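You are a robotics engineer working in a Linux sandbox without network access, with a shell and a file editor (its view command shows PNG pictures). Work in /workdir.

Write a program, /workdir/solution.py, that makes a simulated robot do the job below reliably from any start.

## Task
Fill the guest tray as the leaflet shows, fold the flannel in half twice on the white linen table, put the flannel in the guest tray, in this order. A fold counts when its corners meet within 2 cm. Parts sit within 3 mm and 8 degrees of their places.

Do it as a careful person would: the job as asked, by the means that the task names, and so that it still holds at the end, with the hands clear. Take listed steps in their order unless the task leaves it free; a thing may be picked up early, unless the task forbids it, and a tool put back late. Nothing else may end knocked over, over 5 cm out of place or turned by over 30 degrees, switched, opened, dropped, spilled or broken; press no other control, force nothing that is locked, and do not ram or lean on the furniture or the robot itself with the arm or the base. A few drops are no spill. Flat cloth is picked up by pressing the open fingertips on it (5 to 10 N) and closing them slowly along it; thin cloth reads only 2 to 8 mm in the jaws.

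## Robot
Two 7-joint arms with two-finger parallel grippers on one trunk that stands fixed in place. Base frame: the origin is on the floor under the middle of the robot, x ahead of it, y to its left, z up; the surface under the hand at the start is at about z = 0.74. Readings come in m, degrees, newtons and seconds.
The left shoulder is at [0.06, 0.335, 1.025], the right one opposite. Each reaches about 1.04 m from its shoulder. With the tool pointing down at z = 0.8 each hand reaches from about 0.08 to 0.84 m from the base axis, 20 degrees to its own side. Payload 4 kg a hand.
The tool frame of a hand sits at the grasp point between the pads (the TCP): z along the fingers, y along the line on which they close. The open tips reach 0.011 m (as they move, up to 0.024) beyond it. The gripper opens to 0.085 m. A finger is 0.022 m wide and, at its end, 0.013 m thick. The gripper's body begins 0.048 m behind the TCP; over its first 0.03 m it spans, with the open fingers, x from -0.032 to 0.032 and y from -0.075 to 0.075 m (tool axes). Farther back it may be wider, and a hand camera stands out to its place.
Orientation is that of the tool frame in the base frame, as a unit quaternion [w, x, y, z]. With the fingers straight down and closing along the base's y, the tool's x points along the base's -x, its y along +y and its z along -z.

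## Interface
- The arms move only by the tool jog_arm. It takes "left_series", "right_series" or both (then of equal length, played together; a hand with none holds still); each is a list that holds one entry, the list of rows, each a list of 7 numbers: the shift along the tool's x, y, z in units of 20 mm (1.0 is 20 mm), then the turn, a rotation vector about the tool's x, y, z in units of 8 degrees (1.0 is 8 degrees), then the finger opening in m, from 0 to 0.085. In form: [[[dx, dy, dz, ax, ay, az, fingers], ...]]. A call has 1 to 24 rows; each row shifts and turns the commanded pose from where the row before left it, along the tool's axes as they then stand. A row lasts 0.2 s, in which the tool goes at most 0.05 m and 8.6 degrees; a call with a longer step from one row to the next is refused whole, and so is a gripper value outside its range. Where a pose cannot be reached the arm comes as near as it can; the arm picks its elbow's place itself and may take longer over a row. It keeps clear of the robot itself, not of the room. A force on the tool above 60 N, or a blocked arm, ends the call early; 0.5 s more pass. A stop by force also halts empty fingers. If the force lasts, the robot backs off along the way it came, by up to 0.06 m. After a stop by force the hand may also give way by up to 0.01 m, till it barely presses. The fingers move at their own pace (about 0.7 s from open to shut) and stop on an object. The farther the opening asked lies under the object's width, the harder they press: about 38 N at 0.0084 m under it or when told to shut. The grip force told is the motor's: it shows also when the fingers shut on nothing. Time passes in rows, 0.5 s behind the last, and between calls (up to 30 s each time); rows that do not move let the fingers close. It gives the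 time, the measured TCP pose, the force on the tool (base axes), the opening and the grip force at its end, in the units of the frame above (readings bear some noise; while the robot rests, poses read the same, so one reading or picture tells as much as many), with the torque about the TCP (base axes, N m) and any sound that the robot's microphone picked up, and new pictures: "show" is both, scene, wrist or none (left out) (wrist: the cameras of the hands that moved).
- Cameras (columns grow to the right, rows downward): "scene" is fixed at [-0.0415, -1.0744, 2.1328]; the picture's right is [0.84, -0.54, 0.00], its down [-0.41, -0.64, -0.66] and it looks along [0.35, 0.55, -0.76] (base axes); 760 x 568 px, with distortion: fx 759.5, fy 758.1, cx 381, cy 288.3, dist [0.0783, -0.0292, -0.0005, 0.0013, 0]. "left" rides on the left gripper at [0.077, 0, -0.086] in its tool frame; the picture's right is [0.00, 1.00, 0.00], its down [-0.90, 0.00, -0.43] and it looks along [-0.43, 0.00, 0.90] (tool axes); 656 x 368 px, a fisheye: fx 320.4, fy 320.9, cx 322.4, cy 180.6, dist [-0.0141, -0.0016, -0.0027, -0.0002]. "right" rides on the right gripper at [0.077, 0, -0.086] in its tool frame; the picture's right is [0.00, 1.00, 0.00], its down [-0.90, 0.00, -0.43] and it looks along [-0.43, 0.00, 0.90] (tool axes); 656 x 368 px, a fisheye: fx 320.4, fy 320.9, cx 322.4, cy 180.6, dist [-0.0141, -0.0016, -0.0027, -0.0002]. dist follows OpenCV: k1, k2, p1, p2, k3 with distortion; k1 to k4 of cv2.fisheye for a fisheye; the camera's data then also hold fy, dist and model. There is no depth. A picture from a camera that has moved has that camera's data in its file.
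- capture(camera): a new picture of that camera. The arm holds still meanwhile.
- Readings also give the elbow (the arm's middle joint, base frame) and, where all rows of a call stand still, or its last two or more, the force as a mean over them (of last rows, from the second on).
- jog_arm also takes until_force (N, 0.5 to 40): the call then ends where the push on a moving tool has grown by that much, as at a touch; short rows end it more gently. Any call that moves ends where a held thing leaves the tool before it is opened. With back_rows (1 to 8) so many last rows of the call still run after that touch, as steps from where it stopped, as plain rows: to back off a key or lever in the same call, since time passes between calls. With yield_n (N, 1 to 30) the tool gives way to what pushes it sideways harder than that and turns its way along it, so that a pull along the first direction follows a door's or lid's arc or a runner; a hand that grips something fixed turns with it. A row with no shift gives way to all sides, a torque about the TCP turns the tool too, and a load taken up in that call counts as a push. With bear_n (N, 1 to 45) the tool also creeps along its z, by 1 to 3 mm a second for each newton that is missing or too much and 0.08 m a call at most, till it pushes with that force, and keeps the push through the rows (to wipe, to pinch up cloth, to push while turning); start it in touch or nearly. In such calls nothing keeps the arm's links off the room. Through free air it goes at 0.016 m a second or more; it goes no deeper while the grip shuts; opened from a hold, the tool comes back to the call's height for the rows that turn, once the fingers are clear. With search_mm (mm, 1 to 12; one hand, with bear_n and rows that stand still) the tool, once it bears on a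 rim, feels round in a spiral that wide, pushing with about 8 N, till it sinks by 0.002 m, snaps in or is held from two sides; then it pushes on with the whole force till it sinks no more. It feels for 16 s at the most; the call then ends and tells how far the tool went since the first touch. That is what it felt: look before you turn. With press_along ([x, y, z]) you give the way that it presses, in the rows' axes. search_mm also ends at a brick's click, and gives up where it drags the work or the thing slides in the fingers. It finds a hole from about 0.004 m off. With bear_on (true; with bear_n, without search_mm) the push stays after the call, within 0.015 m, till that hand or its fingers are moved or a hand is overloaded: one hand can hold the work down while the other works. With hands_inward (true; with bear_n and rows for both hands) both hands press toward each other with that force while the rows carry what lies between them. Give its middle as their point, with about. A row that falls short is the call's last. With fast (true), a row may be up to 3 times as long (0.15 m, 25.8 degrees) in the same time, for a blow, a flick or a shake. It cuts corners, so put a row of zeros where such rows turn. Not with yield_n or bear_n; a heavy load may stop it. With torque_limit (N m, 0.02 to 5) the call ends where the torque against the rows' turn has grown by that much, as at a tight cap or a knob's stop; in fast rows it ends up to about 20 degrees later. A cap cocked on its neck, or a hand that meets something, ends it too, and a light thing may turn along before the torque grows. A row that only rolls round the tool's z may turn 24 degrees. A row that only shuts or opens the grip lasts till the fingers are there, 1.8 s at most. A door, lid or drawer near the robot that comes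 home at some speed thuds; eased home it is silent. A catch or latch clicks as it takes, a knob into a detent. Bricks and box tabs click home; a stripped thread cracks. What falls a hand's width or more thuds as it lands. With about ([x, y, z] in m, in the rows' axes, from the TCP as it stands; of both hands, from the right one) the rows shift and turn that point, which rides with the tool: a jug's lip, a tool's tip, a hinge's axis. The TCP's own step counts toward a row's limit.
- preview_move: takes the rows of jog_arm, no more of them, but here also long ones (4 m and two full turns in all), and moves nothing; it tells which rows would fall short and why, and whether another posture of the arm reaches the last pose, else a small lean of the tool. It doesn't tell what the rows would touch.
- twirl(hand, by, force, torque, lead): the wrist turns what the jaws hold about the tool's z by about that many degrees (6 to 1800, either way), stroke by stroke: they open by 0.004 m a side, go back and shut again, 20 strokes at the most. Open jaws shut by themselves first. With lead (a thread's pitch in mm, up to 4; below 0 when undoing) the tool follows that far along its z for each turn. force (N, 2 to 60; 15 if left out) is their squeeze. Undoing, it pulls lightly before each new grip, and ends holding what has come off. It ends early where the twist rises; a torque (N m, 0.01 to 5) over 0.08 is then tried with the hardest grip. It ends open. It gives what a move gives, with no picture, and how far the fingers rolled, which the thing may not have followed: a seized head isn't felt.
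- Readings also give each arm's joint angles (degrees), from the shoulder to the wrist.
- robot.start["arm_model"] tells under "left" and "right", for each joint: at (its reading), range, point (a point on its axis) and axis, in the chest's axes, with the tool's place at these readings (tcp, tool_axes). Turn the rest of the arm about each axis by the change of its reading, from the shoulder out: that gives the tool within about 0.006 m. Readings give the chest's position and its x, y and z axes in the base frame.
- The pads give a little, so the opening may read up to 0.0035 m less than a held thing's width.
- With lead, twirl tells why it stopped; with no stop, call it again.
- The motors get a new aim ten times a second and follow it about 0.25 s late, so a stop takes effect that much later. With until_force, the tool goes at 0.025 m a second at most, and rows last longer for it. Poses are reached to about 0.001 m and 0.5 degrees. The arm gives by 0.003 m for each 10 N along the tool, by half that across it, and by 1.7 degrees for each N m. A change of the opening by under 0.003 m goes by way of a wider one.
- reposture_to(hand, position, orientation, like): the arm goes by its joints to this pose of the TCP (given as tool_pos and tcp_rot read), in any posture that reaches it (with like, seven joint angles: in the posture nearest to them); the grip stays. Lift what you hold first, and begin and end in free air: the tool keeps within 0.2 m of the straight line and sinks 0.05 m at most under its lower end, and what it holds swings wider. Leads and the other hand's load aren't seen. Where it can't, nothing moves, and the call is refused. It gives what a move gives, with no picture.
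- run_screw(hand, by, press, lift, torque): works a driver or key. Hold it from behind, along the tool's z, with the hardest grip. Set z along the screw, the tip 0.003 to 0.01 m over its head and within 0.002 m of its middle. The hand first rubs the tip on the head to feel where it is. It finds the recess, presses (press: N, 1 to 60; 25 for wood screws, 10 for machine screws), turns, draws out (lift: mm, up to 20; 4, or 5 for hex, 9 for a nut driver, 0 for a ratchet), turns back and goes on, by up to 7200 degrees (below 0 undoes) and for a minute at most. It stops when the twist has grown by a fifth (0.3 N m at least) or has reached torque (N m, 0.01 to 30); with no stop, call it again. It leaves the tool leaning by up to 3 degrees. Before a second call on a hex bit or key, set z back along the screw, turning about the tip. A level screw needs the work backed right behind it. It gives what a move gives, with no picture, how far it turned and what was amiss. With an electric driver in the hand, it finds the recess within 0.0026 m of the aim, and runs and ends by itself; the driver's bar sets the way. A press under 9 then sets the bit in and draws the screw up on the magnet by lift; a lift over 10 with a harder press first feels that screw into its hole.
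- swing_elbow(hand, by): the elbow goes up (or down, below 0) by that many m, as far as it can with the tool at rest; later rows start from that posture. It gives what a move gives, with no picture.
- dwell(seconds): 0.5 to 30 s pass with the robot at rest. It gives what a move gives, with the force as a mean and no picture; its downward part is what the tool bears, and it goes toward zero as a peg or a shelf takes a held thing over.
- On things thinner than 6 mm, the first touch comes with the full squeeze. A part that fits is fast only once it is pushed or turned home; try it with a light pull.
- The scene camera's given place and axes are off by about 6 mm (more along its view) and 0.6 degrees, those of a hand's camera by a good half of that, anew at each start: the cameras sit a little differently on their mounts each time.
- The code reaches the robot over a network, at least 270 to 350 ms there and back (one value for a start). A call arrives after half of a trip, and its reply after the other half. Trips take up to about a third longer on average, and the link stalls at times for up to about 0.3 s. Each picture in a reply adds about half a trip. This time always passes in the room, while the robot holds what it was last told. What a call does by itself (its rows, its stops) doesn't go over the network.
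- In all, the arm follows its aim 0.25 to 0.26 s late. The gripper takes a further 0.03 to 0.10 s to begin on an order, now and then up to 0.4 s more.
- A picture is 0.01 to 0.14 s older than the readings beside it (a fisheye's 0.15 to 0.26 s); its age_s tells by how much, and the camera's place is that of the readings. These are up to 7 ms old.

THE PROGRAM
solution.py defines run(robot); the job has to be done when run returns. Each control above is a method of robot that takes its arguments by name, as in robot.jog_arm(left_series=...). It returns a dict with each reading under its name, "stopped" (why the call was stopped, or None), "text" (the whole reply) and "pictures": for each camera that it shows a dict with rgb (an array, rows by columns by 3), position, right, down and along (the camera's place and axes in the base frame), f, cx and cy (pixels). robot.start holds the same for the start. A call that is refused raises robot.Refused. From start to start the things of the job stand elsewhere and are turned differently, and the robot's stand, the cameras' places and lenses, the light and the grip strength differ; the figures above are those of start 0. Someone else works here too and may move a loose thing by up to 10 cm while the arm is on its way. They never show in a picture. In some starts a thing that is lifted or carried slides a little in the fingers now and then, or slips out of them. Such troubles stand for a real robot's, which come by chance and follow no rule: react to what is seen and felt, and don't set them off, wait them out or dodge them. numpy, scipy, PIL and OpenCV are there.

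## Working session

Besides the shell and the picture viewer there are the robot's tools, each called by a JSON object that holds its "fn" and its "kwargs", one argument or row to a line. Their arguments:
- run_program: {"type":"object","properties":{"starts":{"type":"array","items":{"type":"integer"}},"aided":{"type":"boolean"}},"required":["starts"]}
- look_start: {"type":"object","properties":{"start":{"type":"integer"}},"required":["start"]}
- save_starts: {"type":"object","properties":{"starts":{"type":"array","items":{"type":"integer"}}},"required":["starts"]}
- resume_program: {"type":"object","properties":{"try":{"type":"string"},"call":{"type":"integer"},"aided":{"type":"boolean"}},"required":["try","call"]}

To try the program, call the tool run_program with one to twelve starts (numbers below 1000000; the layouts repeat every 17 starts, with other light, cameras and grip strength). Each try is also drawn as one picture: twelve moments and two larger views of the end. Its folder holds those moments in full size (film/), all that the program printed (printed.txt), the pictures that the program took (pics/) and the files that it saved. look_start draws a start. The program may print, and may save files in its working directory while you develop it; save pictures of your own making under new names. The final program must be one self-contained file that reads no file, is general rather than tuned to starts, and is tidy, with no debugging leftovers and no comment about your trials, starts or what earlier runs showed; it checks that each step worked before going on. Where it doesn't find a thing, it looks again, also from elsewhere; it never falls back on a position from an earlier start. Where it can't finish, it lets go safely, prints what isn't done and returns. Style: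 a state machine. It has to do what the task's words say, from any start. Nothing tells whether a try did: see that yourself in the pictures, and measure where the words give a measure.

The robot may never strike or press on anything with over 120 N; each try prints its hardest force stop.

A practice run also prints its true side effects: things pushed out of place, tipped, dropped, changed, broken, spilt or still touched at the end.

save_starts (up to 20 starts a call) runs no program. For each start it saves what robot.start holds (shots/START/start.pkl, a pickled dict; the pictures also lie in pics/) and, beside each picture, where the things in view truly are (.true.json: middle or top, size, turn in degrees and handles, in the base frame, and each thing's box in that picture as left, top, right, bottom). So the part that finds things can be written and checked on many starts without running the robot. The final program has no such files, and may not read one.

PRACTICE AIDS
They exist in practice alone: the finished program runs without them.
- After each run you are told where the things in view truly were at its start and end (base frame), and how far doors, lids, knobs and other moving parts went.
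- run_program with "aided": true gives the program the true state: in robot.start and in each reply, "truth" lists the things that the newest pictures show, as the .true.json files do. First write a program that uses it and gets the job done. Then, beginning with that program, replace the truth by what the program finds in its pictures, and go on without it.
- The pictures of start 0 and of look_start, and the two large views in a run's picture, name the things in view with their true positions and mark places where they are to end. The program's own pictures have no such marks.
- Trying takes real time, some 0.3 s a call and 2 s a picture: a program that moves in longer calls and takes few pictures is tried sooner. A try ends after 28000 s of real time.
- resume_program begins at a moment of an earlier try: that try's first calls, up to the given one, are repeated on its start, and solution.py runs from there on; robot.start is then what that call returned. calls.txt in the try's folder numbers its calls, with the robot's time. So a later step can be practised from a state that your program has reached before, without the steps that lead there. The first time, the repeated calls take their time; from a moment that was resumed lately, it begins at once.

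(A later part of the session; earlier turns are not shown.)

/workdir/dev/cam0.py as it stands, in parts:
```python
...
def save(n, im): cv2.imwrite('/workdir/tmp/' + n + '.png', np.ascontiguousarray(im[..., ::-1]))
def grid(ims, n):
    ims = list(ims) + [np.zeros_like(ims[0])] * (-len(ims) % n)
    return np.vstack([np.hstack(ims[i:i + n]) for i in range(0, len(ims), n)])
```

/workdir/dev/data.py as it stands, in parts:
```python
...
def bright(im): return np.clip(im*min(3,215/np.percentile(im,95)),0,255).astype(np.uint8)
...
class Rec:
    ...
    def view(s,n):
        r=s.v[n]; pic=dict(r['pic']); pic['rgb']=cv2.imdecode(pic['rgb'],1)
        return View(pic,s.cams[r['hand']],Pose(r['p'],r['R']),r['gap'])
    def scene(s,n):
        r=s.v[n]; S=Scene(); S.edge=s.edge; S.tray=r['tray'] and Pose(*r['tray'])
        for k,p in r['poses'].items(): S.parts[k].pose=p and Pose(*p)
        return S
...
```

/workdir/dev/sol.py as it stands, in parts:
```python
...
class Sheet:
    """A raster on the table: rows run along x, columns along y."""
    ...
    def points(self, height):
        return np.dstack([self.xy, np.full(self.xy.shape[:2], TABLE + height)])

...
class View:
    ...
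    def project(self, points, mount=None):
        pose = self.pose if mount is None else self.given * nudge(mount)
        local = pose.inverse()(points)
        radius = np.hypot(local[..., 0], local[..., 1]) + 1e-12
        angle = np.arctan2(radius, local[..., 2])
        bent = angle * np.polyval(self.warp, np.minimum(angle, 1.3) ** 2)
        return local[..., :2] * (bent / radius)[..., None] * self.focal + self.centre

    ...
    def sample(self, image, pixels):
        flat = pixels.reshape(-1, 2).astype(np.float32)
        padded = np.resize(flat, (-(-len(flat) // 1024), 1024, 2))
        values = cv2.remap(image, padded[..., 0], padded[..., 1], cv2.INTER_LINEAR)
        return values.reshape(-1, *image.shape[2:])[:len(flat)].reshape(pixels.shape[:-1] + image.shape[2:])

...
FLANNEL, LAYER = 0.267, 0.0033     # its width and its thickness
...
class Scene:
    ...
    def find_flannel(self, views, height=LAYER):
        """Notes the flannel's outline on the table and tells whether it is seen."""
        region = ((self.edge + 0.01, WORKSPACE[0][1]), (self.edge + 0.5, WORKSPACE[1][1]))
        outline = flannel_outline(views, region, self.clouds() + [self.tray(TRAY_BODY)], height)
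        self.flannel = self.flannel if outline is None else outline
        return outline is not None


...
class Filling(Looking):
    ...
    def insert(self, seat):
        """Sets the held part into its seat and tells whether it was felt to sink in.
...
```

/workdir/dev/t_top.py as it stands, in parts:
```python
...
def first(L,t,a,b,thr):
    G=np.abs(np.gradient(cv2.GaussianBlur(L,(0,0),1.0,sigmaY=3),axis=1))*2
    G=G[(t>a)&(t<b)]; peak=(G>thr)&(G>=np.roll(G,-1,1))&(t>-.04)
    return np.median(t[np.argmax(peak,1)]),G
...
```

View /workdir/tmp/a.png

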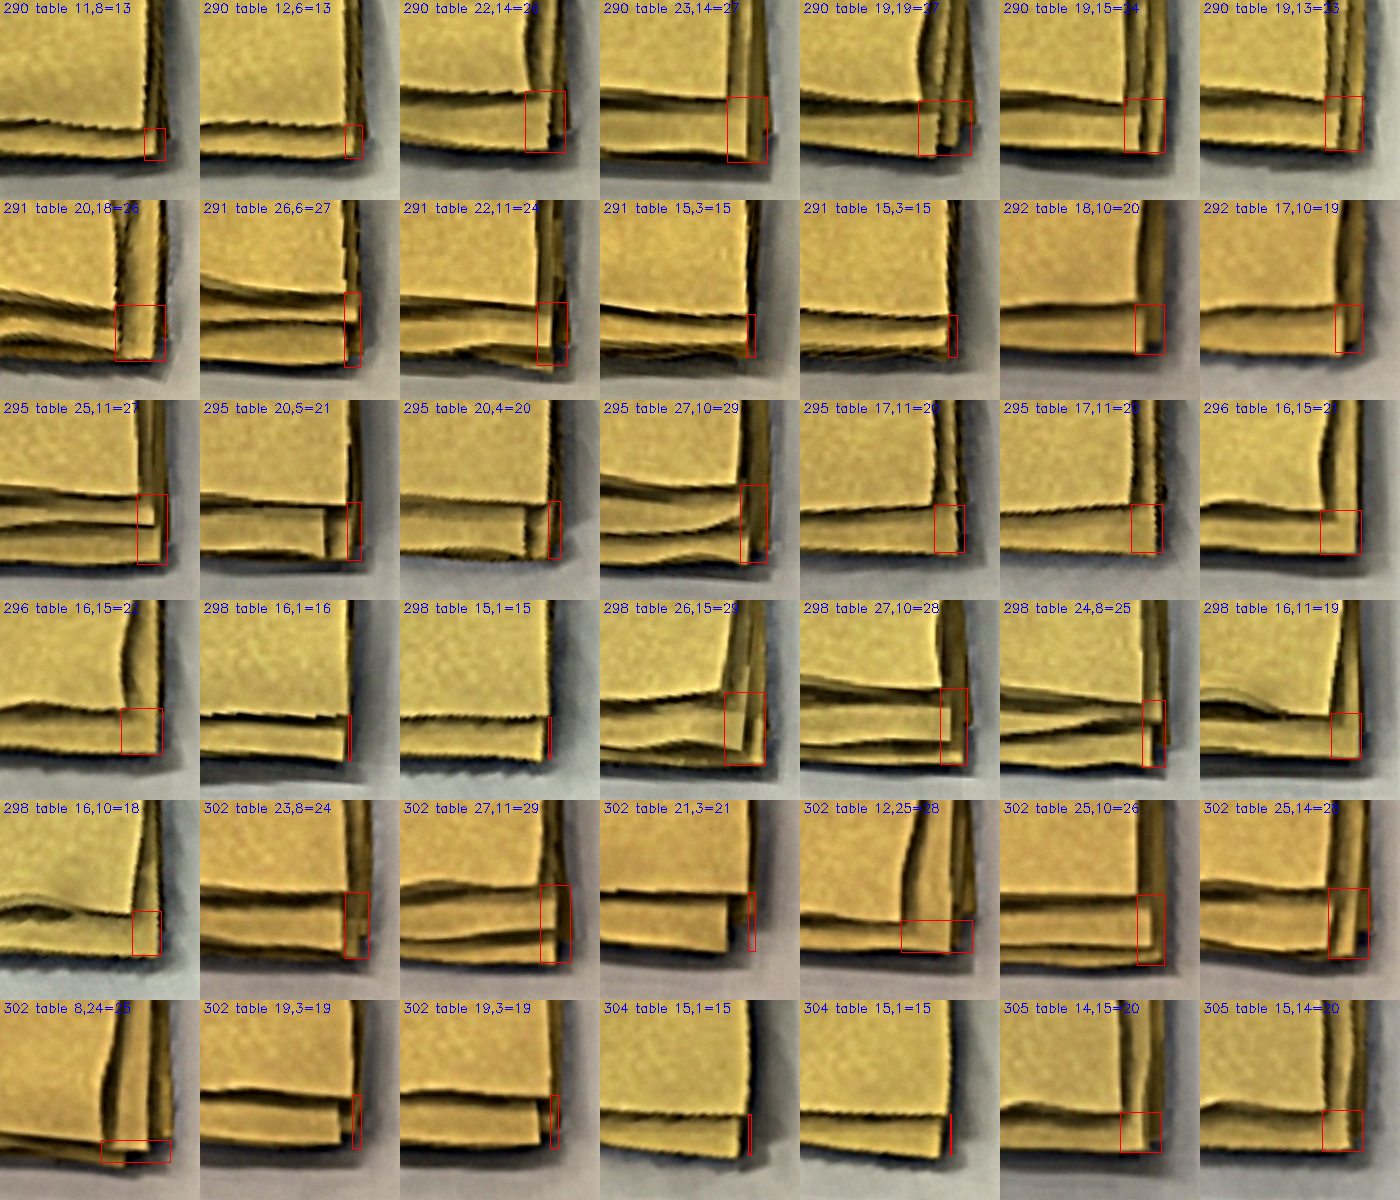

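```bash
cd /workdir && grep -n "quad 0\|pinch\|SETBACK\|UNFOLD" runs/064_start296/log.txt | awk '{$1="";print}' | sed -n 10,75p | cut -c1-130; cat dev/cloth_show.py; cat dev/ortho_show.py
```

```text
 662.5 UNFOLD call 225
 673.5 pinch right gap 4.9 tip [642.6 -268.6 755.7]
 701.0 quad 0 [539.3 -184.4] [205.8 259.9 268.8 271.7] yaw -31.1 blunt 0 ragged 11.1 area 0.85 SPREAD
 713.7 pinch right gap 5.2 tip [563.8 -316.1 742.8]
 720.5 pinch left gap 4.4 tip [392.7 -182.1 745.2]
 746.9 quad 0 [528.2 -190.8] [266.4 260.7 258.1 265.1] yaw 0.1 blunt 0 ragged 8.1 area 0.97 FOLD_ONCE
 761.3 pinch left gap 4.1 tip [427.7 -76.3 745.9]
 768.1 pinch right gap 4.1 tip [430.5 -307.0 745.1]
 793.8 quad 1 [600.3 -199.2] [269.3 129.3 273.2 129.8] yaw 0.1 blunt 0 ragged 3.0 area 0.49 UNFOLD
 793.8 UNFOLD call 262
 804.4 pinch right gap 8.0 tip [637.4 -286.4 749.4]
 840.4 quad 0 [596.5 -179.4] [104.2 273.6 64.0 286.2] yaw -14.4 blunt 0 ragged 40.9 area 0.31 SPREAD
 851.3 pinch right gap 7.0 tip [495.1 -182.0 752.4]
 857.1 pinch left gap 6.3 tip [523.3 -134.0 752.4]
 882.7 quad 0 [554.1 -185.4] [188.5 263.2 87.4 285.1] yaw 2.2 blunt 0 ragged 21.9 area 0.48 SPREAD
 893.4 pinch right gap 2.1 tip [463.1 -252.5 749.3]
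 899.5 pinch left gap 5.9 tip [473.6 -122.9 749.7]
 909.1 SETBACK stopped in row 15 (right hand): the held thing left the tool; the commanded pose is now the measured one
 921.7 quad 0 [538.6 -118.1] [239.3 132.5 128.9 406.0] yaw -12.5 blunt 0 ragged 23.7 area 0.40 SPREAD
 931.8 pinch right gap 6.8 tip [515.4 -154.1 753.6]
 938.0 pinch left gap 4.4 tip [435.0 -38.9 747.0]
 967.6 quad 0 [548.2 -195.6] [202.2 261.7 185.4 264.8] yaw 0.6 blunt 0 ragged 6.7 area 0.71 SPREAD
 977.6 pinch right gap 7.9 tip [464.5 -279.1 748.9]
 983.8 pinch left gap 4.5 tip [467.5 -116.9 746.0]
 quad 0 [534.0 -193.5] [199.1 232.3 197.1 232.9] yaw 1.9 blunt 0 ragged 20.3 area 0.66 SPREAD
 pinch right gap 4.5 tip [469.1 -277.9 748.8]
 pinch left gap 4.7 tip [465.4 -114.9 746.3]
 quad 0 [552.3 -180.6] [217.0 252.0 186.2 267.2] yaw 5.2 blunt 0 ragged 29.3 area 0.74 SPREAD
 pinch right gap 5.0 tip [482.5 -276.0 748.0]
 pinch left gap 4.3 tip [466.2 -100.6 746.5]
 quad 0 [558.0 -202.1] [216.7 266.9 213.8 267.3] yaw 6.0 blunt 0 ragged 14.8 area 0.80 SPREAD
 pinch right gap 7.3 tip [464.3 -300.5 745.9]
 pinch left gap 4.3 tip [448.7 -126.1 745.1]
 quad 0 [530.5 -189.6] [212.3 262.6 216.3 267.9] yaw -0.4 blunt 0 ragged 9.6 area 0.80 SPREAD
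 pinch right gap 9.4 tip [429.9 -276.2 746.9]
 pinch left gap 3.1 tip [430.0 -103.5 745.5]
 quad 0 [525.3 -207.2] [217.4 265.8 209.6 265.9] yaw 6.5 blunt 0 ragged 8.7 area 0.80 SPREAD
 pinch right gap 6.8 tip [437.7 -307.4 746.6]
 pinch left gap 4.4 tip [412.9 -132.5 745.7]
 quad 0 [530.0 -191.4] [205.5 264.5 215.5 267.1] yaw -0.6 blunt 0 ragged 7.4 area 0.79 SPREAD
 pinch right gap 6.7 tip [431.4 -275.1 748.0]
 pinch left gap 4.3 tip [426.0 -108.2 745.9]
 quad 0 [533.3 -195.7] [216.9 265.7 215.9 268.7] yaw 2.4 blunt 0 ragged 2.9 area 0.81 SPREAD
 pinch right gap 6.2 tip [434.6 -288.1 747.6]
 pinch left gap 4.4 tip [427.1 -111.8 745.0]
 quad 0 [529.4 -192.6] [212.3 267.1 214.6 263.1] yaw -0.5 blunt 0 ragged 8.1 area 0.80 SPREAD
 pinch right gap 3.7 tip [429.0 -280.3 747.2]
 pinch left gap 4.4 tip [427.0 -107.2 745.4]
 quad 0 [525.7 -180.3] [215.2 264.2 210.8 266.0] yaw -2.9 blunt 0 ragged 3.7 area 0.79 SPREAD
 pinch right gap 4.7 tip [419.6 -264.0 746.5]
 pinch left gap 4.5 tip [430.8 -89.1 745.5]
 quad 0 [529.1 -190.8] [216.0 264.6 210.6 265.2] yaw 0.7 blunt 0 ragged 6.4 area 0.80 SPREAD
 pinch right gap 4.4 tip [432.5 -281.8 746.8]
 pinch left gap 4.4 tip [425.9 -105.5 745.6]
 quad 0 [534.3 -198.1] [215.6 266.7 215.2 267.2] yaw 3.0 blunt 0 ragged 3.0 area 0.81 SPREAD
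 pinch right gap 7.2 tip [437.8 -291.8 746.6]
 pinch left gap 4.7 tip [428.9 -118.4 745.3]
 quad 0 [531.1 -192.0] [213.1 266.0 213.0 265.2] yaw 0.0 blunt 0 ragged 7.6 area 0.80 SPREAD
 pinch right gap 5.1 tip [430.9 -280.7 746.5]
 pinch left gap 4.4 tip [427.7 -105.1 745.1]
 quad 0 [535.0 -197.6] [215.9 266.0 215.1 267.3] yaw 2.7 blunt 0 ragged 4.2 area 0.81 SPREAD
 pinch right gap 5.7 tip [437.7 -292.1 746.2]
 pinch left gap 4.5 tip [429.5 -115.9 745.0]
 quad 0 [530.9 -189.0] [213.0 265.4 213.0 265.1] yaw 0.0 blunt 0 ragged 6.5 area 0.80 SPREAD
 pinch right gap 5.3 tip [431.2 -277.2 747.7]
 pinch left gap 4.3 tip [429.2 -102.5 745.6]
# usage: cloth_show.py RUN:START[:first] ...   ortho crops of every flannel look, then the inspect views
import sys; sys.path.insert(0,'/workdir/dev')
from data import *
N=300; rows=[]; only=[a for a in sys.argv[1:] if a.startswith('f')]
for a in sys.argv[1:]:
    if ':' not in a: continue
    run,st,*first=a.split(':'); R=Rec(run,st); ims=[]
    for n,r in enumerate(R.v):
        if first and n<int(first[0]): continue
        if r['state']=='assess' and r['hand']=='left' and (not only or 'f%d'%r['folds'] in only):
            vs=[R.view(n),R.view(n+1)]; S=R.scene(n); h=LAYER*2**r['folds']
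            if not S.find_flannel(vs,h): continue
            o=S.flannel; c=(o.min(0)+o.max(0))/2; half=.16 if r['folds']<2 else .1
            sh=Sheet(c-half,c+half,2*half/N); v=vs[0]
            im=v.sample(bright(v.rgb),v.project(sh.points(h)))[:N,:N].copy()
            to=lambda p:tuple(np.round((p-sh.low)/sh.cell).astype(int)[::-1].tolist())
            for p in o[::6]: cv2.circle(im,to(p),0,(255,0,0),-1)
            im=im[::-1,::-1].copy(); cv2.putText(im,f'{st} v{n} folds {r["folds"]}',(3,14),0,.45,(255,0,255),1); ims.append(im)
        elif r['state'] in ('inspect',) and (not only or 'fi' in only):
            v=R.view(n); c=v.project(Pose(*r['tray'])(COMPARTMENT)); im=cv2.getRectSubPix(bright(v.rgb),(N,N),tuple(map(float,c)))
            cv2.putText(im,f'{st} v{n}',(3,14),0,.45,(255,0,255),1); ims.append(im)
    rows+=ims
save('a',grid(rows,min(5,len(rows))))
import sys; sys.path.insert(0,'/workdir/dev')
from data import *
# usage: ortho_show.py RUN ncols tags height half starts... : snapshots laid on a plane round the fingertips, with the last outline
rows=[]; run=sys.argv[1]; nc=int(sys.argv[2]); tags=sys.argv[3].split(','); z=float(sys.argv[4]); H=float(sys.argv[5]); N=1400//nc
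for st in sys.argv[6:]:
    R=Rec(run,st); last=None
    for n,r in enumerate(R.v):
        if r['state'] not in tags: continue
        last=r['flannel'] if len(r['flannel'])>9 else [q['flannel'] for q in R.v[:n] if q['flannel'] is not None and len(q['flannel'])>9][-1]
        v=R.view(n); t=v.tool((0,0,.024)); q=Quad(last); tip=t.copy()
        if r['state'][-1]=='1' and r['state']!='pinched1': t=q.corners[3 if r['hand']=='left' else 2]
        if r['state'][-1]=='2' and r['state']!='pinched2': t=max(q.corners[2:],key=lambda c:abs(c[1]-r['tray'][0][1]))-[.02,0]
        a=np.linspace(H,-H,N); A,B=np.meshgrid(a,a,indexing='ij'); px=v.project(np.dstack([t[0]+A,t[1]+B,np.full_like(A,TABLE+z)]))
        im=v.sample(bright(v.rgb),px).astype(np.float32); im=np.clip(im+1.2*(im-cv2.GaussianBlur(im,(0,0),3)),0,255).astype(np.uint8)
        to=lambda p:(int((H-(p[1]-t[1]))/2/H*N),int((H-(p[0]-t[0]))/2/H*N))
        for p in last[::2]: cv2.circle(im,to(p),1,(255,0,0),-1)
        for p in q.corners: cv2.drawMarker(im,to(p),(0,0,255),cv2.MARKER_CROSS,8)
        cv2.drawMarker(im,to(tip),(0,255,0),cv2.MARKER_CROSS,8); cv2.line(im,(5,N-4),(5+int(.005/H*N),N-4),(0,0,255),2)
        cv2.putText(im,f'{st} {r["state"]} {r["hand"][0]}',(3,12),0,.45,(255,0,255),1); rows.append(im)
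save('a',grid(rows,nc))
```

```bash
cd /workdir && cat > dev/spread_show.py <<'EOF'
# usage: spread_show.py RUN ncols max starts[:first]... : ortho crops of the looks at the unfolded flannel
import sys; sys.path.insert(0,'/workdir/dev')
from data import *
run=sys.argv[1]; nc=int(sys.argv[2]); mx=int(sys.argv[3]); N=1400//nc; rows=[]
for a in sys.argv[4:]:
    st,*first=a.split(':'); R=Rec(run,st); ims=[]; k=0
    for n,r in enumerate(R.v[:-1]):
        if r['state']=='assess' and r['hand']=='left' and r['folds']==0 and R.v[n+1]['hand']=='right':
            k+=1
            if first and k<int(first[0]) or len(ims)>=mx: continue
            vs=[R.view(n),R.view(n+1)]; S=R.scene(n)
            if not S.find_flannel(vs,LAYER): continue
            o=S.flannel; c=(o.min(0)+o.max(0))/2; half=.165
            sh=Sheet(c-half,c+half,2*half/N); v=vs[1]
            im=v.sample(bright(v.rgb),v.project(sh.points(LAYER)))[:N,:N].astype(np.float32); im=np.clip(im+1.2*(im-cv2.GaussianBlur(im,(0,0),3)),0,255).astype(np.uint8)
            im=im[::-1,::-1].copy(); cv2.putText(im,f'{st} #{k} a{cv2.contourArea(o.astype(np.float32))/FLANNEL**2:.2f}',(3,12),0,.42,(0,0,255),1); ims.append(im)
    rows+=ims
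save('a',grid(rows,nc))
EOF
python3 dev/spread_show.py 064 8 16 296:4 295:3 302:7
```

```text
(no output)
```

View /workdir/tmp/a.png

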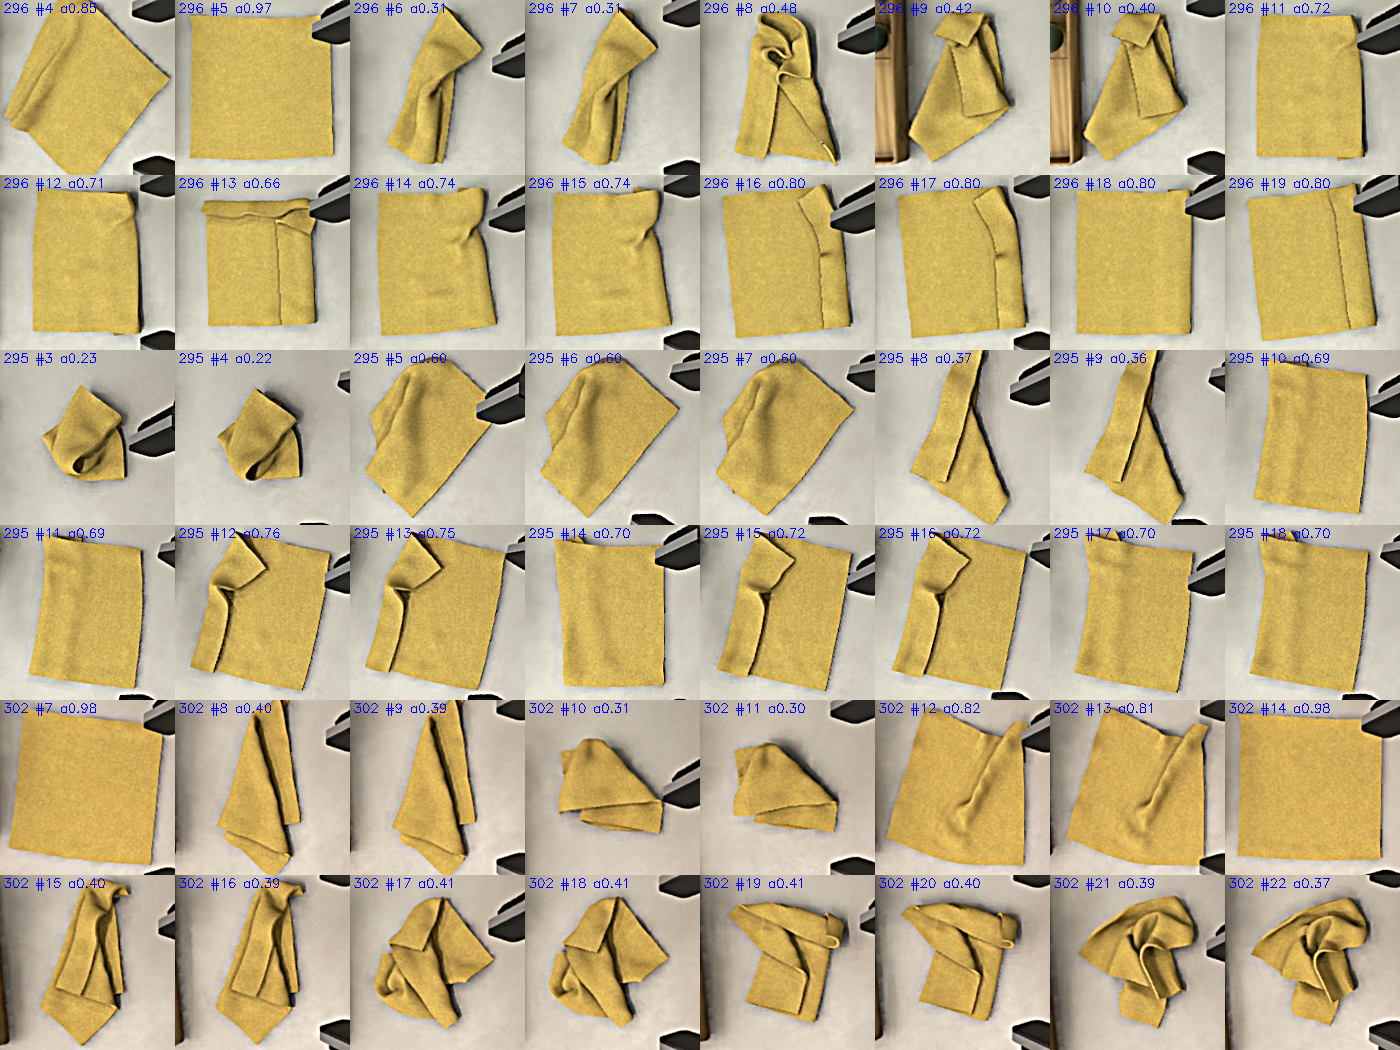

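```bash
cd /workdir && cat > dev/f2tab.py <<'EOF'
import sys,re
# usage: f2tab.py RUN starts... : one line per second fold
for st in sys.argv[2:]:
    cur={}; state=None
    for l in open(f'/workdir/runs/{sys.argv[1]}_start{st}/log.txt'):
        w=l.split(); f=[float(x) for x in re.findall(r'-?\d+\.\d+',l)]
        if len(w)<2: continue
        if w[1].isupper(): state=w[1] if w[1]!='ASSESS' else 'A'+state
        if 'variant' in l: cur['v']=w[-1]
        if w[1]=='steps': cur[w[2]]=f[1:3]
        if w[1]=='pinch' and state=='FOLD_AGAIN': cur['pinch']=(w[2][0],f[1],f[2:5])
        if w[1]=='pinch' and state=='FOLD_ONCE': cur.setdefault('p1',[]).append(f[1])
        if w[1]=='quad' and w[2]=='0': cur={'q0':f,'v':cur.get('v','')}
        if w[1]=='quad' and w[2]=='1': cur['q1']=f
        if w[1]=='quad' and w[2]=='2' and state=='AFOLD_AGAIN':
            q0,q1=cur['q0'],cur['q1']; t=cur.get('table',[-1,-1])
            print(st,cur['v'],'q0 r%4.1f yaw%5.1f'%(q0[8],q0[7]),'p1',cur['p1'],'in %2.0f,%2.0f out %2.0f,%2.0f'%(*cur['in1'],*cur['out1']),'Q1 %.0f %.0f %.0f %.0f'%tuple(q1[3:7]),cur['pinch'][0],'gap %4.1f z %.1f'%(cur['pinch'][1],cur['pinch'][2][2]-740),'| ta %2.0f,%2.0f'%tuple(t),'Q2 %.0f %.0f %.0f %.0f r%.0f'%(*f[3:7],f[8]),'d %.0f,%.0f'%(f[1]-q1[1],f[2]-q1[2]))
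EOF
python3 dev/f2tab.py 064 289 293 300 290 291 292 295 296 298 302 304 305
```

```text
289  q0 r 5.0 yaw-11.0 p1 [4.1, 3.9] in 13, 2 out  0, 4 Q1 267 133 268 131 l gap  9.5 z 3.7 | ta 12, 7 Q2 137 138 148 131 r3 d 12,74
293  q0 r 5.2 yaw -2.4 p1 [4.5, 4.4] in 14, 2 out  1, 2 Q1 267 134 267 130 l gap  9.6 z 6.6 | ta 17, 6 Q2 134 136 147 132 r4 d 5,64
300  q0 r 4.0 yaw -3.3 p1 [4.3, 3.9] in 18, 0 out  0, 4 Q1 265 136 266 128 l gap 11.4 z 4.2 | ta 16, 9 Q2 132 134 142 134 r4 d 6,61
290  q0 r 4.3 yaw -4.1 p1 [4.4, 3.9] in 14, 1 out  1, 3 Q1 267 133 272 131 r gap 11.7 z 4.4 | ta 11, 8 Q2 134 134 145 134 r4 d -6,-60
290  q0 r 8.7 yaw -4.5 p1 [4.3, 4.1] in 14, 4 out  2, 3 Q1 264 132 267 133 r gap  9.3 z 3.6 | ta 22,14 Q2 134 136 150 133 r4 d -8,-60
290  q0 r 8.4 yaw  5.3 p1 [3.6, 4.3] in 18, 2 out  2, 8 Q1 266 127 275 134 r gap  7.7 z 7.0 | ta 23,14 Q2 134 135 145 134 r4 d 9,-52
290  q0 r 6.1 yaw -4.5 p1 [4.1, 4.1] in 15, 5 out  0, 8 Q1 267 131 269 133 r gap 10.5 z 4.4 | ta 19,18 Q2 134 137 148 134 r6 d -9,-62
290  q0 r 4.9 yaw  3.8 p1 [4.3, 4.6] in 16, 4 out  0, 2 Q1 264 133 276 132 r gap  7.1 z 6.3 | ta 19,14 Q2 133 139 150 134 r4 d 4,-55
291  q0 r 9.7 yaw  6.7 p1 [4.9, 4.2] in 16, 2 out  2, 6 Q1 267 129 275 134 r gap  7.0 z 5.5 | ta 20,18 Q2 134 142 145 131 r6 d 8,-51
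291  q0 r 4.6 yaw -0.3 p1 [4.5, 7.2] in 15, 3 out  1, 6 Q1 264 129 272 134 r gap 12.9 z 4.4 | ta 26, 6 Q2 134 134 143 138 r4 d 3,-57
291  q0 r 4.9 yaw -0.7 p1 [4.0, 4.3] in  6,14 out  2, 9 Q1 262 128 269 133 r gap 11.2 z 6.0 | ta -1,-1 Q2 136 141 151 140 r15 d 5,-57
291  q0 r 5.1 yaw -1.3 p1 [4.1, 3.5] in 20, 2 out  0, 5 Q1 267 132 270 133 r gap  7.6 z 7.3 | ta 22,10 Q2 134 133 144 135 r3 d -1,-55
291  q0 r 7.0 yaw -0.2 p1 [3.7, 4.7] in 15, 4 out  3, 1 Q1 270 129 269 132 r gap  8.5 z 4.4 | ta 15, 3 Q2 137 134 142 135 r3 d 3,-63
292  q0 r 4.8 yaw -3.2 p1 [7.9, 4.4] in 10, 1 out  2, 2 Q1 270 132 271 134 r gap 10.0 z 4.4 | ta 18,10 Q2 136 140 148 132 r4 d -6,-66
295  q0 r 8.1 yaw -0.3 p1 [4.5, 5.0] in 14, 2 out  2, 4 Q1 268 131 276 136 r gap  8.2 z 6.0 | ta 24,10 Q2 135 133 148 135 r6 d -6,-52
295  q0 r 5.4 yaw -6.4 p1 [3.4, 3.9] in  6,13 out  2, 7 Q1 268 130 267 130 r gap  8.6 z 4.3 | ta -1,-1 Q2 135 138 152 139 r12 d -17,-58
295  q0 r 5.8 yaw -3.0 p1 [2.8, 4.4] in 22, 4 out  1,10 Q1 267 130 271 129 r gap  7.6 z 7.9 | ta 20, 5 Q2 133 136 144 138 r3 d -4,-52
295  q0 r 6.2 yaw -0.5 p1 [3.9, 3.9] in 19, 1 out  6,12 Q1 269 129 269 135 r gap  7.8 z 6.9 | ta 27,10 Q2 136 132 144 138 r3 d -2,-55
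295  q0 r10.0 yaw -5.0 p1 [4.4, 4.5] in 13, 5 out  1, 8 Q1 268 132 274 133 r gap  8.5 z 4.4 | ta 16,10 Q2 136 136 150 138 r8 d -21,-54
296  q0 r 7.2 yaw  6.4 p1 [3.7, 5.1] in 18, 0 out  2, 6 Q1 269 128 275 131 r gap  8.7 z 4.7 | ta -1,-1 Q2 135 137 150 132 r5 d 4,-62
296  q0 r 3.6 yaw  1.3 p1 [3.9, 5.0] in 17, 4 out  1, 7 Q1 270 127 276 133 r gap  9.2 z 5.3 | ta 16,14 Q2 136 137 149 132 r3 d 0,-61
298  q0 r 5.8 yaw  0.9 p1 [4.1, 3.8] in  9, 1 out  2, 2 Q1 268 132 262 134 r gap 10.3 z 4.3 | ta 16, 1 Q2 140 137 143 134 r5 d 4,-72
298  q0 r 5.9 yaw  7.0 p1 [3.1, 4.0] in 16, 3 out  1,11 Q1 265 130 271 135 r gap  6.3 z 6.1 | ta 26,14 Q2 133 136 146 133 r6 d 9,-52
298  q0 r 6.3 yaw  0.1 p1 [3.5, 4.0] in 18, 7 out  2, 6 Q1 266 130 277 132 r gap  7.0 z 7.3 | ta 26,10 Q2 132 135 150 134 r4 d 1,-60
298  q0 r 3.8 yaw  0.9 p1 [5.2, 5.2] in 19, 3 out  2, 7 Q1 269 128 275 135 r gap  8.0 z 6.6 | ta 24, 8 Q2 133 132 147 138 r4 d 2,-58
298  q0 r 4.2 yaw  0.1 p1 [3.9, 2.5] in 12, 4 out  1, 8 Q1 266 130 266 134 r gap  7.5 z 4.1 | ta 16,10 Q2 136 135 148 138 r2 d -4,-56
302  q0 r 9.8 yaw  4.5 p1 [4.3, 4.3] in 13, 1 out  2, 6 Q1 269 128 274 133 r gap  9.9 z 4.6 | ta 23, 8 Q2 133 139 146 130 r4 d 4,-57
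302  q0 r 5.9 yaw -5.6 p1 [4.1, 4.1] in 16, 3 out  1,12 Q1 266 129 274 134 r gap  8.3 z 6.2 | ta 27,10 Q2 133 132 147 136 r3 d -4,-53
302  q0 r 7.7 yaw -1.0 p1 [3.4, 4.8] in  6, 8 out  3, 5 Q1 264 135 267 128 r gap 17.6 z 3.1 | ta 20, 2 Q2 136 139 150 138 r10 d -3,-61
302  q0 r 3.2 yaw -0.3 p1 [4.1, 4.5] in 18, 4 out  1,10 Q1 268 129 278 135 r gap 10.5 z 4.9 | ta 12,25 Q2 136 140 147 134 r4 d -2,-64
302  q0 r 6.7 yaw -0.5 p1 [4.4, 4.3] in 12, 3 out  1, 5 Q1 266 132 275 136 r gap  7.4 z 7.0 | ta 24,10 Q2 135 134 145 134 r5 d -1,-56
302  q0 r 8.1 yaw  0.2 p1 [4.6, 4.5] in 16, 2 out  0,11 Q1 267 130 278 135 r gap  7.9 z 6.3 | ta 24,14 Q2 134 141 148 132 r5 d -1,-54
302  q0 r 5.6 yaw  3.3 p1 [4.5, 2.9] in 18, 4 out  0,16 Q1 264 131 272 135 r gap  9.6 z 4.2 | ta  8,24 Q2 136 142 137 133 r3 d 2,-60
302  q0 r 3.3 yaw  1.0 p1 [4.6, 4.1] in 14,12 out  2, 4 Q1 268 133 265 128 r gap 17.2 z 2.9 | ta 18, 3 Q2 137 139 148 134 r6 d -9,-65
304  q0 r 6.1 yaw-11.0 p1 [4.0, 3.9] in 14, 0 out  2, 4 Q1 267 132 271 134 r gap  8.9 z 6.3 | ta 14, 1 Q2 134 140 146 135 r6 d -20,-51
305  q0 r 6.4 yaw  0.2 p1 [4.0, 4.7] in 16, 0 out  2, 2 Q1 268 131 271 132 r gap  8.3 z 5.0 | ta 14,14 Q2 135 136 147 134 r4 d -2,-58
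```

```bash
cd /workdir && cat dev/x_try.py tmp/exp.py dev/face_show.py dev/fold1_show.py
```

```text
def counter():
    import fcntl
    with open('/workdir/tmp/variant.txt', 'r+') as f:
        fcntl.flock(f, fcntl.LOCK_EX); n = int(f.read()); f.seek(0); f.write(str(n + 1)); return n
def until(job, state, stop, most=14):
    for _ in range(most):
        if state in (stop, State.DONE): break
        try: state = getattr(job, state.name.lower())()
        except Setback as e: job.free_hands(); state = State.ASSESS
    return state is stop
def side_peek(job, target, facing, tag, slants=(35, 45, 55)):
    opts = [(strain(h, gaze(target, facing + t, .2, s)) + abs(t) / 50 + abs(s - 55) / 30, h, facing + t, s) for h in SIDE for t in (-60, -30, 0, 30, 60) for s in slants]
    _, h, f, s = min(opts); job.park(OTHER[h]); CUR['state'] = tag
    try: job.look_from({h: gaze(target, f, .2, s)}); REC[-1]['peek'] = target
    except Setback as e: L(tag, e)
def snap(job, tag, *hands):
    job.arms.follow({h: [job.arms.tool(h)] for h in hands}, look=True); CUR['state'] = tag
    return [job.arms.view(h) for h in hands]
def corner_peek(job, tag, side):
    cs = job.quad.corners; a, b = sorted((cs[[0, 3]].mean(0), cs[[1, 2]].mean(0)), key=lambda e: e[1] * side); out = unit(b - a); c = max(cs, key=lambda c: c @ (out + [1, 0]))
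    z = TRAY_FLOOR * job.scene.over_tray(on_table(job.quad.centre)) + .007
    opts = [(strain(h, g) + abs(t) / 100, h, g) for h in SIDE for t in (-60, -30, 0, 30, 60) for g in [gaze(on_table(c - .035 * out - [.03, 0], z), azimuth(-out) + t, .19, 22)]]
    _, h, g = min(opts, key=first_of); job.park(OTHER[h]); CUR['state'] = tag
    try: job.look_from({h: g}); REC[-1]['corner'] = (on_table(c, z), out)
    except Setback as e: L(tag, e)
def span_beside(outline, point, along, aside):
    """The outline's extent along a direction, a few centimetres to one side of a point; 0 if it isn't there."""
    on, off = np.array([along, aside]) @ (outline - point).T
    on = on[(off > 0.02) & (off < 0.045)]
    if len(on) < 20:
        return 0.0
    middle = (on.min() + on.max()) / 2
    return np.median(on[on >= middle]) - np.median(on[on <= middle])


def low_peek(job, tag, side):
    cs = job.quad.corners; a, b = sorted((cs[[0, 3]].mean(0), cs[[1, 2]].mean(0)), key=lambda e: e[1] * side); out = unit(b - a); c = max(cs, key=lambda c: c @ (out + [1, 0]))
    z = TRAY_FLOOR * job.scene.over_tray(on_table(job.quad.centre)) + .007
    opts = [(strain(h, g) + abs(t + 30 * side) / 30 + (60 - s) / 8, h, g) for h in SIDE for t in range(-60, 61, 15) for s in (35, 45, 55, 60) for g in [gaze(on_table(c - .02 * out - [.02, 0], z), azimuth(-out) + t, .22 + (s - 35) / 400, s)]]
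    p, h, g = min(opts, key=first_of); job.park(OTHER[h]); CUR['state'] = tag
    try:
        if np.isfinite(p): job.look_from({h: g}); REC[-1]['corner'] = (on_table(c, z), out); job.park(h)
    except Setback as e: L(tag, e)
def far_peek(job, tag, side, turn=0):
    cs = job.quad.corners; a, b = sorted((cs[[0, 3]].mean(0), cs[[1, 2]].mean(0)), key=lambda e: e[1] * side); out = unit(b - a); c = max(cs, key=lambda c: c @ (out + [1, 0]))
    z = TRAY_FLOOR * job.scene.over_tray(on_table(job.quad.centre)); far = -side * leftward(out)
    def pose(f):
        R = pointing(f, 0); return Pose(on_table(c - .008 * out - .005 * far + .125 * heading(f)[:2], .135 + z) - R @ CAMERA, R)
    want = azimuth(far) + turn * side
    opts = [(strain(h, pose(want + t)) + strain(h, pose(want + t).raised(.15)) + abs(t) / 10, h, pose(want + t)) for h in SIDE for t in range(-30, 31, 10)]
    p, h, g = min(opts, key=first_of); job.park(OTHER[h]); CUR['state'] = tag
    try:
        if np.isfinite(p):
            job.arms.travel({h: g.raised(.12)}, opening=WIDE); job.arms.follow({h: [g]}, look=True); job.arms.view(h); REC[-1]['corner'] = (on_table(c, .007 + z), out); job.arms.follow({h: [g.raised(.15)]})
    except Setback as e: L(tag, e)
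_site = Job.work_site
Job.side_of_tray = lambda self: CUR['side']
Job.work_site = lambda self: _site(self) + .06 * (CUR['side'] < 0)
def dev_run(job):
    n = counter(); side = CUR['side'] = [-1, 1][n % 2]; L('variant', 'S%d' % side)
    job.survey()
    if not until(job, State.ASSESS, State.FOLD_ONCE, 8): return
    job.fold_once(); s = job.assess()
    if not job.quad.shows(1): job.corners_apart(1); job.corners_apart(-1)
    job.fold_again(); s = job.assess()
    if not job.quad.shows(2): job.corners_apart(side)
    far_peek(job, 'far', side, 25)
    job.refolds = 30
    if side > 0 and until(job, s if s is not State.UNFOLD else State.ASSESS, State.INSPECT, 8): far_peek(job, 'fartray', side, 25)
import sys; sys.path.insert(0,'/workdir/dev')
from data import *
# usage: face_show.py RUN ncols tags starts... : far views laid on the stack's far face (right = towards the crease), ticks 10 mm, red line = outline corner
run=sys.argv[1]; nc=int(sys.argv[2]); tags=tuple(sys.argv[3].split(',')); N=1400//nc; rows=[]
for st in sys.argv[4:]:
    R=Rec(run,st)
    for n,r in enumerate(R.v):
        if not r['state'].startswith(tags) or 'corner' not in r: continue
        c,out=map(np.array,r['corner']); c[2]-=.007; v=R.view(n); far=np.array([out[1],-out[0]]); far*=np.sign(far[0]); c[:2]-=.002*far
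        k=.06/N; U,Z=np.meshgrid(.012-np.arange(N)*k,.04-np.arange(int(N*.8))*k); P=c+U[...,None]*np.r_[out,0]+Z[...,None]*UP
        im=v.sample(bright(v.rgb),v.project(P)).astype(np.float32); im=np.clip(1.25*im+1.5*(im-cv2.GaussianBlur(im,(0,0),6)),0,255).astype(np.uint8)
        for u in np.arange(.002,.06,.01):
            for z in np.arange(0,.05,.01): cv2.circle(im,(int(u/k),int(z/k)),1,(255,0,0) if abs(u-.012)<.001 else (0,0,255),-1)
        d=c-v.pose.p
        cv2.putText(im,f'{st} {r["state"]} t{np.degrees(np.arctan2(-d[:2]@out,-d[:2]@far)):.0f}',(3,12),0,.45,(255,0,255),1); rows.append(im)
save('a',grid(rows,nc))
import sys; sys.path.insert(0,'/workdir/dev')
from data import *
# usage: fold1_show.py RUN ncols starts... : strip after fold 1 with the flat outline before it; outer end to the left
N=360; H=.17; rows=[]; run=sys.argv[1]; nc=int(sys.argv[2])
for st in sys.argv[3:]:
    R=Rec(run,st); flat=None
    for n,r in enumerate(R.v):
        if r['state']!='assess' or r['hand']!='left' or r['folds']==2 or n+1>=len(R.v): continue
        S=R.scene(n); vs=[R.view(n),R.view(n+1)]
        if not S.find_flannel(vs,LAYER*(1+r['folds'])): continue
        if r['folds']==0: flat=S.flannel; continue
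        if flat is None: continue
        if n+2<len(R.v) and R.v[n+2]['state']=='assess' and R.v[n+2]['folds']==1: continue
        t=S.flannel.mean(0); side=np.sign(t[1]-r['tray'][0][1]); M=N*6//10
        A,B=np.meshgrid((M/2-np.arange(M))*2*H/N,(N/2-np.arange(N))*2*H/N,indexing='ij'); P=np.dstack([t[0]+A,t[1]+side*B,np.full_like(A,TABLE+.0066)])
        v=max(vs,key=lambda v:v.sees(v.project(P)).mean()); im=v.sample(bright(v.rgb),v.project(P))
        im=im.astype(np.float32); im=np.clip(im+1.5*(im-cv2.GaussianBlur(im,(0,0),3)),0,255).astype(np.uint8)
        for p in flat[::4]: cv2.circle(im,(int(N/2-side*(p[1]-t[1])/2/H*N),int(M/2-(p[0]-t[0])/2/H*N)),1,(255,0,0),-1)
        cv2.line(im,(5,M-4),(5+int(.01/H*N),M-4),(0,0,255),2)
        cv2.putText(im,f'{st} {"L" if side>0 else "R"}',(3,12),0,.45,(255,0,255),1); rows.append(im); flat=None
save('a',grid(rows,nc))
```

```bash
cd /workdir && cat > dev/areas.py <<'EOF'
import sys,re,glob
for run in sys.argv[1:]:
  for d in sorted(glob.glob(f'/workdir/runs/{run}_start*')):
    o=''; state=None
    for l in open(d+'/log.txt'):
        w=l.split()
        if len(w)<2: continue
        if w[1].isupper() and w[1]!='SETBACK': state=w[1]
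        if w[1]=='UNFOLD': o+='\n   U'
        if w[1]=='pinch' and state in('UNFOLD',): o+='[%s]'%w[4]
        if w[1]=='pinch' and state in('SPREAD',): o+=' %.0f'%float(w[4])
        if w[1]=='SETBACK' and state in('UNFOLD','SPREAD'): o+='!'
        if w[1]=='quad' and w[2]=='0': o+=' (%s)'%w[-2][1:]+('F' if w[-1]=='FOLD_ONCE' else '')
    print(d.split('/')[-1],o[:900])
EOF
python3 dev/areas.py 064 059
```

```text
064_start289  (.45) 4 6 (.99)F
   U[7.0] (.28) 14! (.28) 9 8 (.47) 2 2 (.45)
   U[6.2] (.39) 2 4 (.98)F
064_start290  (.46) 4 4 (.98)F
   U[4.1] (.74) 4 6 (.87) 3 4 (.96)F
   U[4.0] (.37) 9 4 (.77) 5 3 (.97)F
   U[3.1] (.47) 4 6 (.93) 3 4 (.96)F
   U[4.4] (.35) 10 8 (.37) 6 4 (.50)
   U[6.8] (.41)
   U[11.2] (.35) 5 4 (.44) 6 4 (.80) 4 4 (.99)F
   U[3.8] (.52) 4 4 (.98)F
064_start291  (.49) 3 5 (.96)F
   U[8.4] (.36)
   U[7.3] (.29) 9 7 (.53) 4 4 (.41)
   U[8.4] (.41) 4 4 (.60) 4 7 (.99)F
   U[8.4] (.34) 4 8 (.70) 4 4! (.70) 4 6 (.66) 4 1! (.65) 5 4 (.98)F
   U[8.7] (.36)
   U[8.6] (.29) 4 4 (.49) 0! (.49) 0! (.49) 4 4 (.80) 5 4 (.00)F
   U[8.4] (.38) 4 0! (.37) 7 8 (.48) 4 4 (.98)F
   U[4.1] (.46)
   U[3.1]! (.45) 4 4 (.60) 4 4! (.58) 4 8 (.56) 4 4 (.97)F
064_start292  (.43) 6 7 (.97)F
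064_start293  (.46) 4 5 (.97)F
064_start295  (.47) 4 2 (.97)F
   U[5.9] (.22)
   U[4.4] (.60) 5 0! (.60)
   U[4.2] (.36) 4 5 (.69) 4 5 (.75) 4 3 (.70) 4 8 (.72) 4 5 (.70) 4 6 (.68) 4 4 (.73) 4 7 (.77) 4 8 (.78) 3 6 (.84) 4 3 (.84) 4 3 (.98)F
   U[4.2] (.39) 5 4 (.81) 5 2 (.95) 4 4 (.99)F
   U[4.0] (.49) 7 7 (.51)
   U[6.7] (.33) 6 2 (.50)
   U[7.5] (.26)
   U[4.6] (.40) 4 5 (.48)
   U[6.7] (.40)
   U[5.0] (.56) 4 4 (.96) 4 4 (.99)F
   U[4.0] (.50)
   U[7.4] (.45) 4 4 (.77) 4 4 (.99)F
   U[3.1] (.62) 4 4 (.86) 3 4 (.96)F
064_start296  (.41) 6 3 (.97)F
   U[4.9] (.85) 5 4 (.97)F
   U[8.0] (.31) 7 6 (.48) 2 6! (.40) 7 4 (.71) 8 4 (.66) 4 5 (.74) 5 4 (.80) 7 4 (.80) 9 3 (.80) 7 4 (.79) 7 4 (.81) 6 4 (.80) 4 4 (.79) 5 4 (.80) 4 4 (.81) 7 5 (.80) 5 4 (.81) 6 4 (.80) 5 4 (.81) 7 4 (.79) 4 4 (.79) 6 4 (.80) 4 4 (.81) 6 4 (.79) 4 4 (.81) 7 5 (.80) 6 4 (.80) 6 4 (.79) 3 4 (.79) 6 4 (.80) 5 5 (.81) 7 5 (.80) 6 4 (.80) 4 4 (.79) 5 4 (.80) 7 4 (.79) 6 4 (.81) 7 4 (.79) 4 5 (.79) 5 4 (.79) 5 4 (.80) 6 4 (.79) 4 5 (.80) 7 4 (.80) 6 4 (.80) 7 4 (.79) 4 4 (.79) 6 4 (.80) 6 4 (.99)F
064_start298  (.46) 3 4 (.97)F
   U[4.2] (.64) 4 6 (.98)F
   U[7.8] (.30) 8 8 (.49) 8 4 (.51) 3 3 (.95)F
   U[4.6] (.44) 4 0! (.43) 6 0! (.44) 6 2! (.53) 0! (.53) 3 5 (.83) 3 4 (.97)F
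   U[6.0] (.28) 3 4 (.56) 4 3 (.82) 4 4 (.99)F
   U[4.7] (.71) 4 4 (.99)F
   U[4.1] (.59) 4 4 (.87) 2 4 (.98)F
064_start300  (.46) 5 8 (.98)F
064_start302  (.42) 3 4 (.96)F
   U[4.5] (.49) 4 7 (.76) 3 3 (.98)F
   U[3.8] (.39)
   U[4.0] (.30) 5 6 (.81) 9 4 (.98)F
   U[7.5] (.39)
   U[5.0] (.41) 4 8 (.40)
   U[7.3] (.37)
   U[8.7] (.40) 4 4 (.87) 4 4 (.99)F
   U[8.6] (.36)
   U[5.7] (.33) 4 7 (.85) 4 4 (.84) 4 5 (.86) 13 4 (.85) 5 5 (.87) 5 4 (.85) 4 4 (.98)F
   U[3.6] (.63) 4 4 (.98)F
   U[7.8] (.28) 9 8 (.49) 4 3 (.50) 4 4 (.59) 4 4 (.69) 9 4 (.87) 4 3 (.99)F
   U[7.6] (.37) 4 7 (.71) 4 4 (.97)F
   U[4.3] (.68) 4 4 (.98)F
064_start304  (.46) 4 4 (.98)F
064_start305  (.47) 4 3 (.97)F
059_start170  (.45) 4 7 (.98)F
   U[4.7] (.40)
   U[0.2]! (.39)
   U[3.8] (.28) 7 4 (.54) 4 4 (.98)F
059_start171 
059_start172  (.49) 7 4 (.95)F
   U[7.9] (.38) 4 6 (.63) 4 4 (.98)F
059_start173  (.43) 4 6 (.97)F
   U[3.9] (.52) 4 4 (.84) 4 5 (.98)F
   U[3.9] (.50) 4 4 (.83) 4 4 (.99)F
059_start174  (.46) 5 7 (.97)F
   U[7.4] (.35)! (.35)! (.35) 7 9 (.60) 4 7 (.98)F
059_start176  (.47) 5 2 (.97)F
   U[3.1] (.58) 4 4 (.98)F
059_start177  (.42) 4 4 (.96)F
   U[7.9] (.29) 8 9 (.48) 8 3 (.62) 4 3! (.65) 3 3 (.82) 4 4 (.99)F
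059_start179  (.46) 3 6 (.96)F
   U[6.6] (.30) 4 6 (.50) 7 4 (.34) 7 5 (.60) 4 4 (.81) 3 4 (.96)F
059_start183  (.42) 4 6 (.97)F
   U[6.7] (.35)
   U[8.1] (.22) 8 0! (.22) 4 0! (.22) 6 0! (.21) 7 0! (.20)
   U[8.1] (.33) 5 3 (.43)
   U[7.1] (.55) 5 4 (.95)F
059_start184  (.46) 4 2 (.96)F
   U[5.6] (.38)
   U[3.3] (.38) 4 6 (.63) 4 6 (.72) 5 5 (.67) 4 0! (.68) 4 5 (.93) 3 4 (.98)F
059_start185  (.46) 5 4 (.97)F
   U[4.2] (.39) 7 4 (.55) 7 4 (.66) 7 4 (.69) 6 3 (.64) 7 4 (.72) 8 0! (.70) 8 4 (.72) 6 4 (.68) 8 4 (.68) 5 4 (.81) 4 4 (.99)F
059_start186  (.47) 7 3 (.96)F
   U[8.3] (.43) 9 8 (.50) 6 5 (.63) 4 5 (.48) 0! (.48) 8 4 (.45) 4 5 (.53) 4 8 (.86) 4 4 (.99)F
   U[4.5] (.65) 4 4 (.86) 3 3 (.97)F
```

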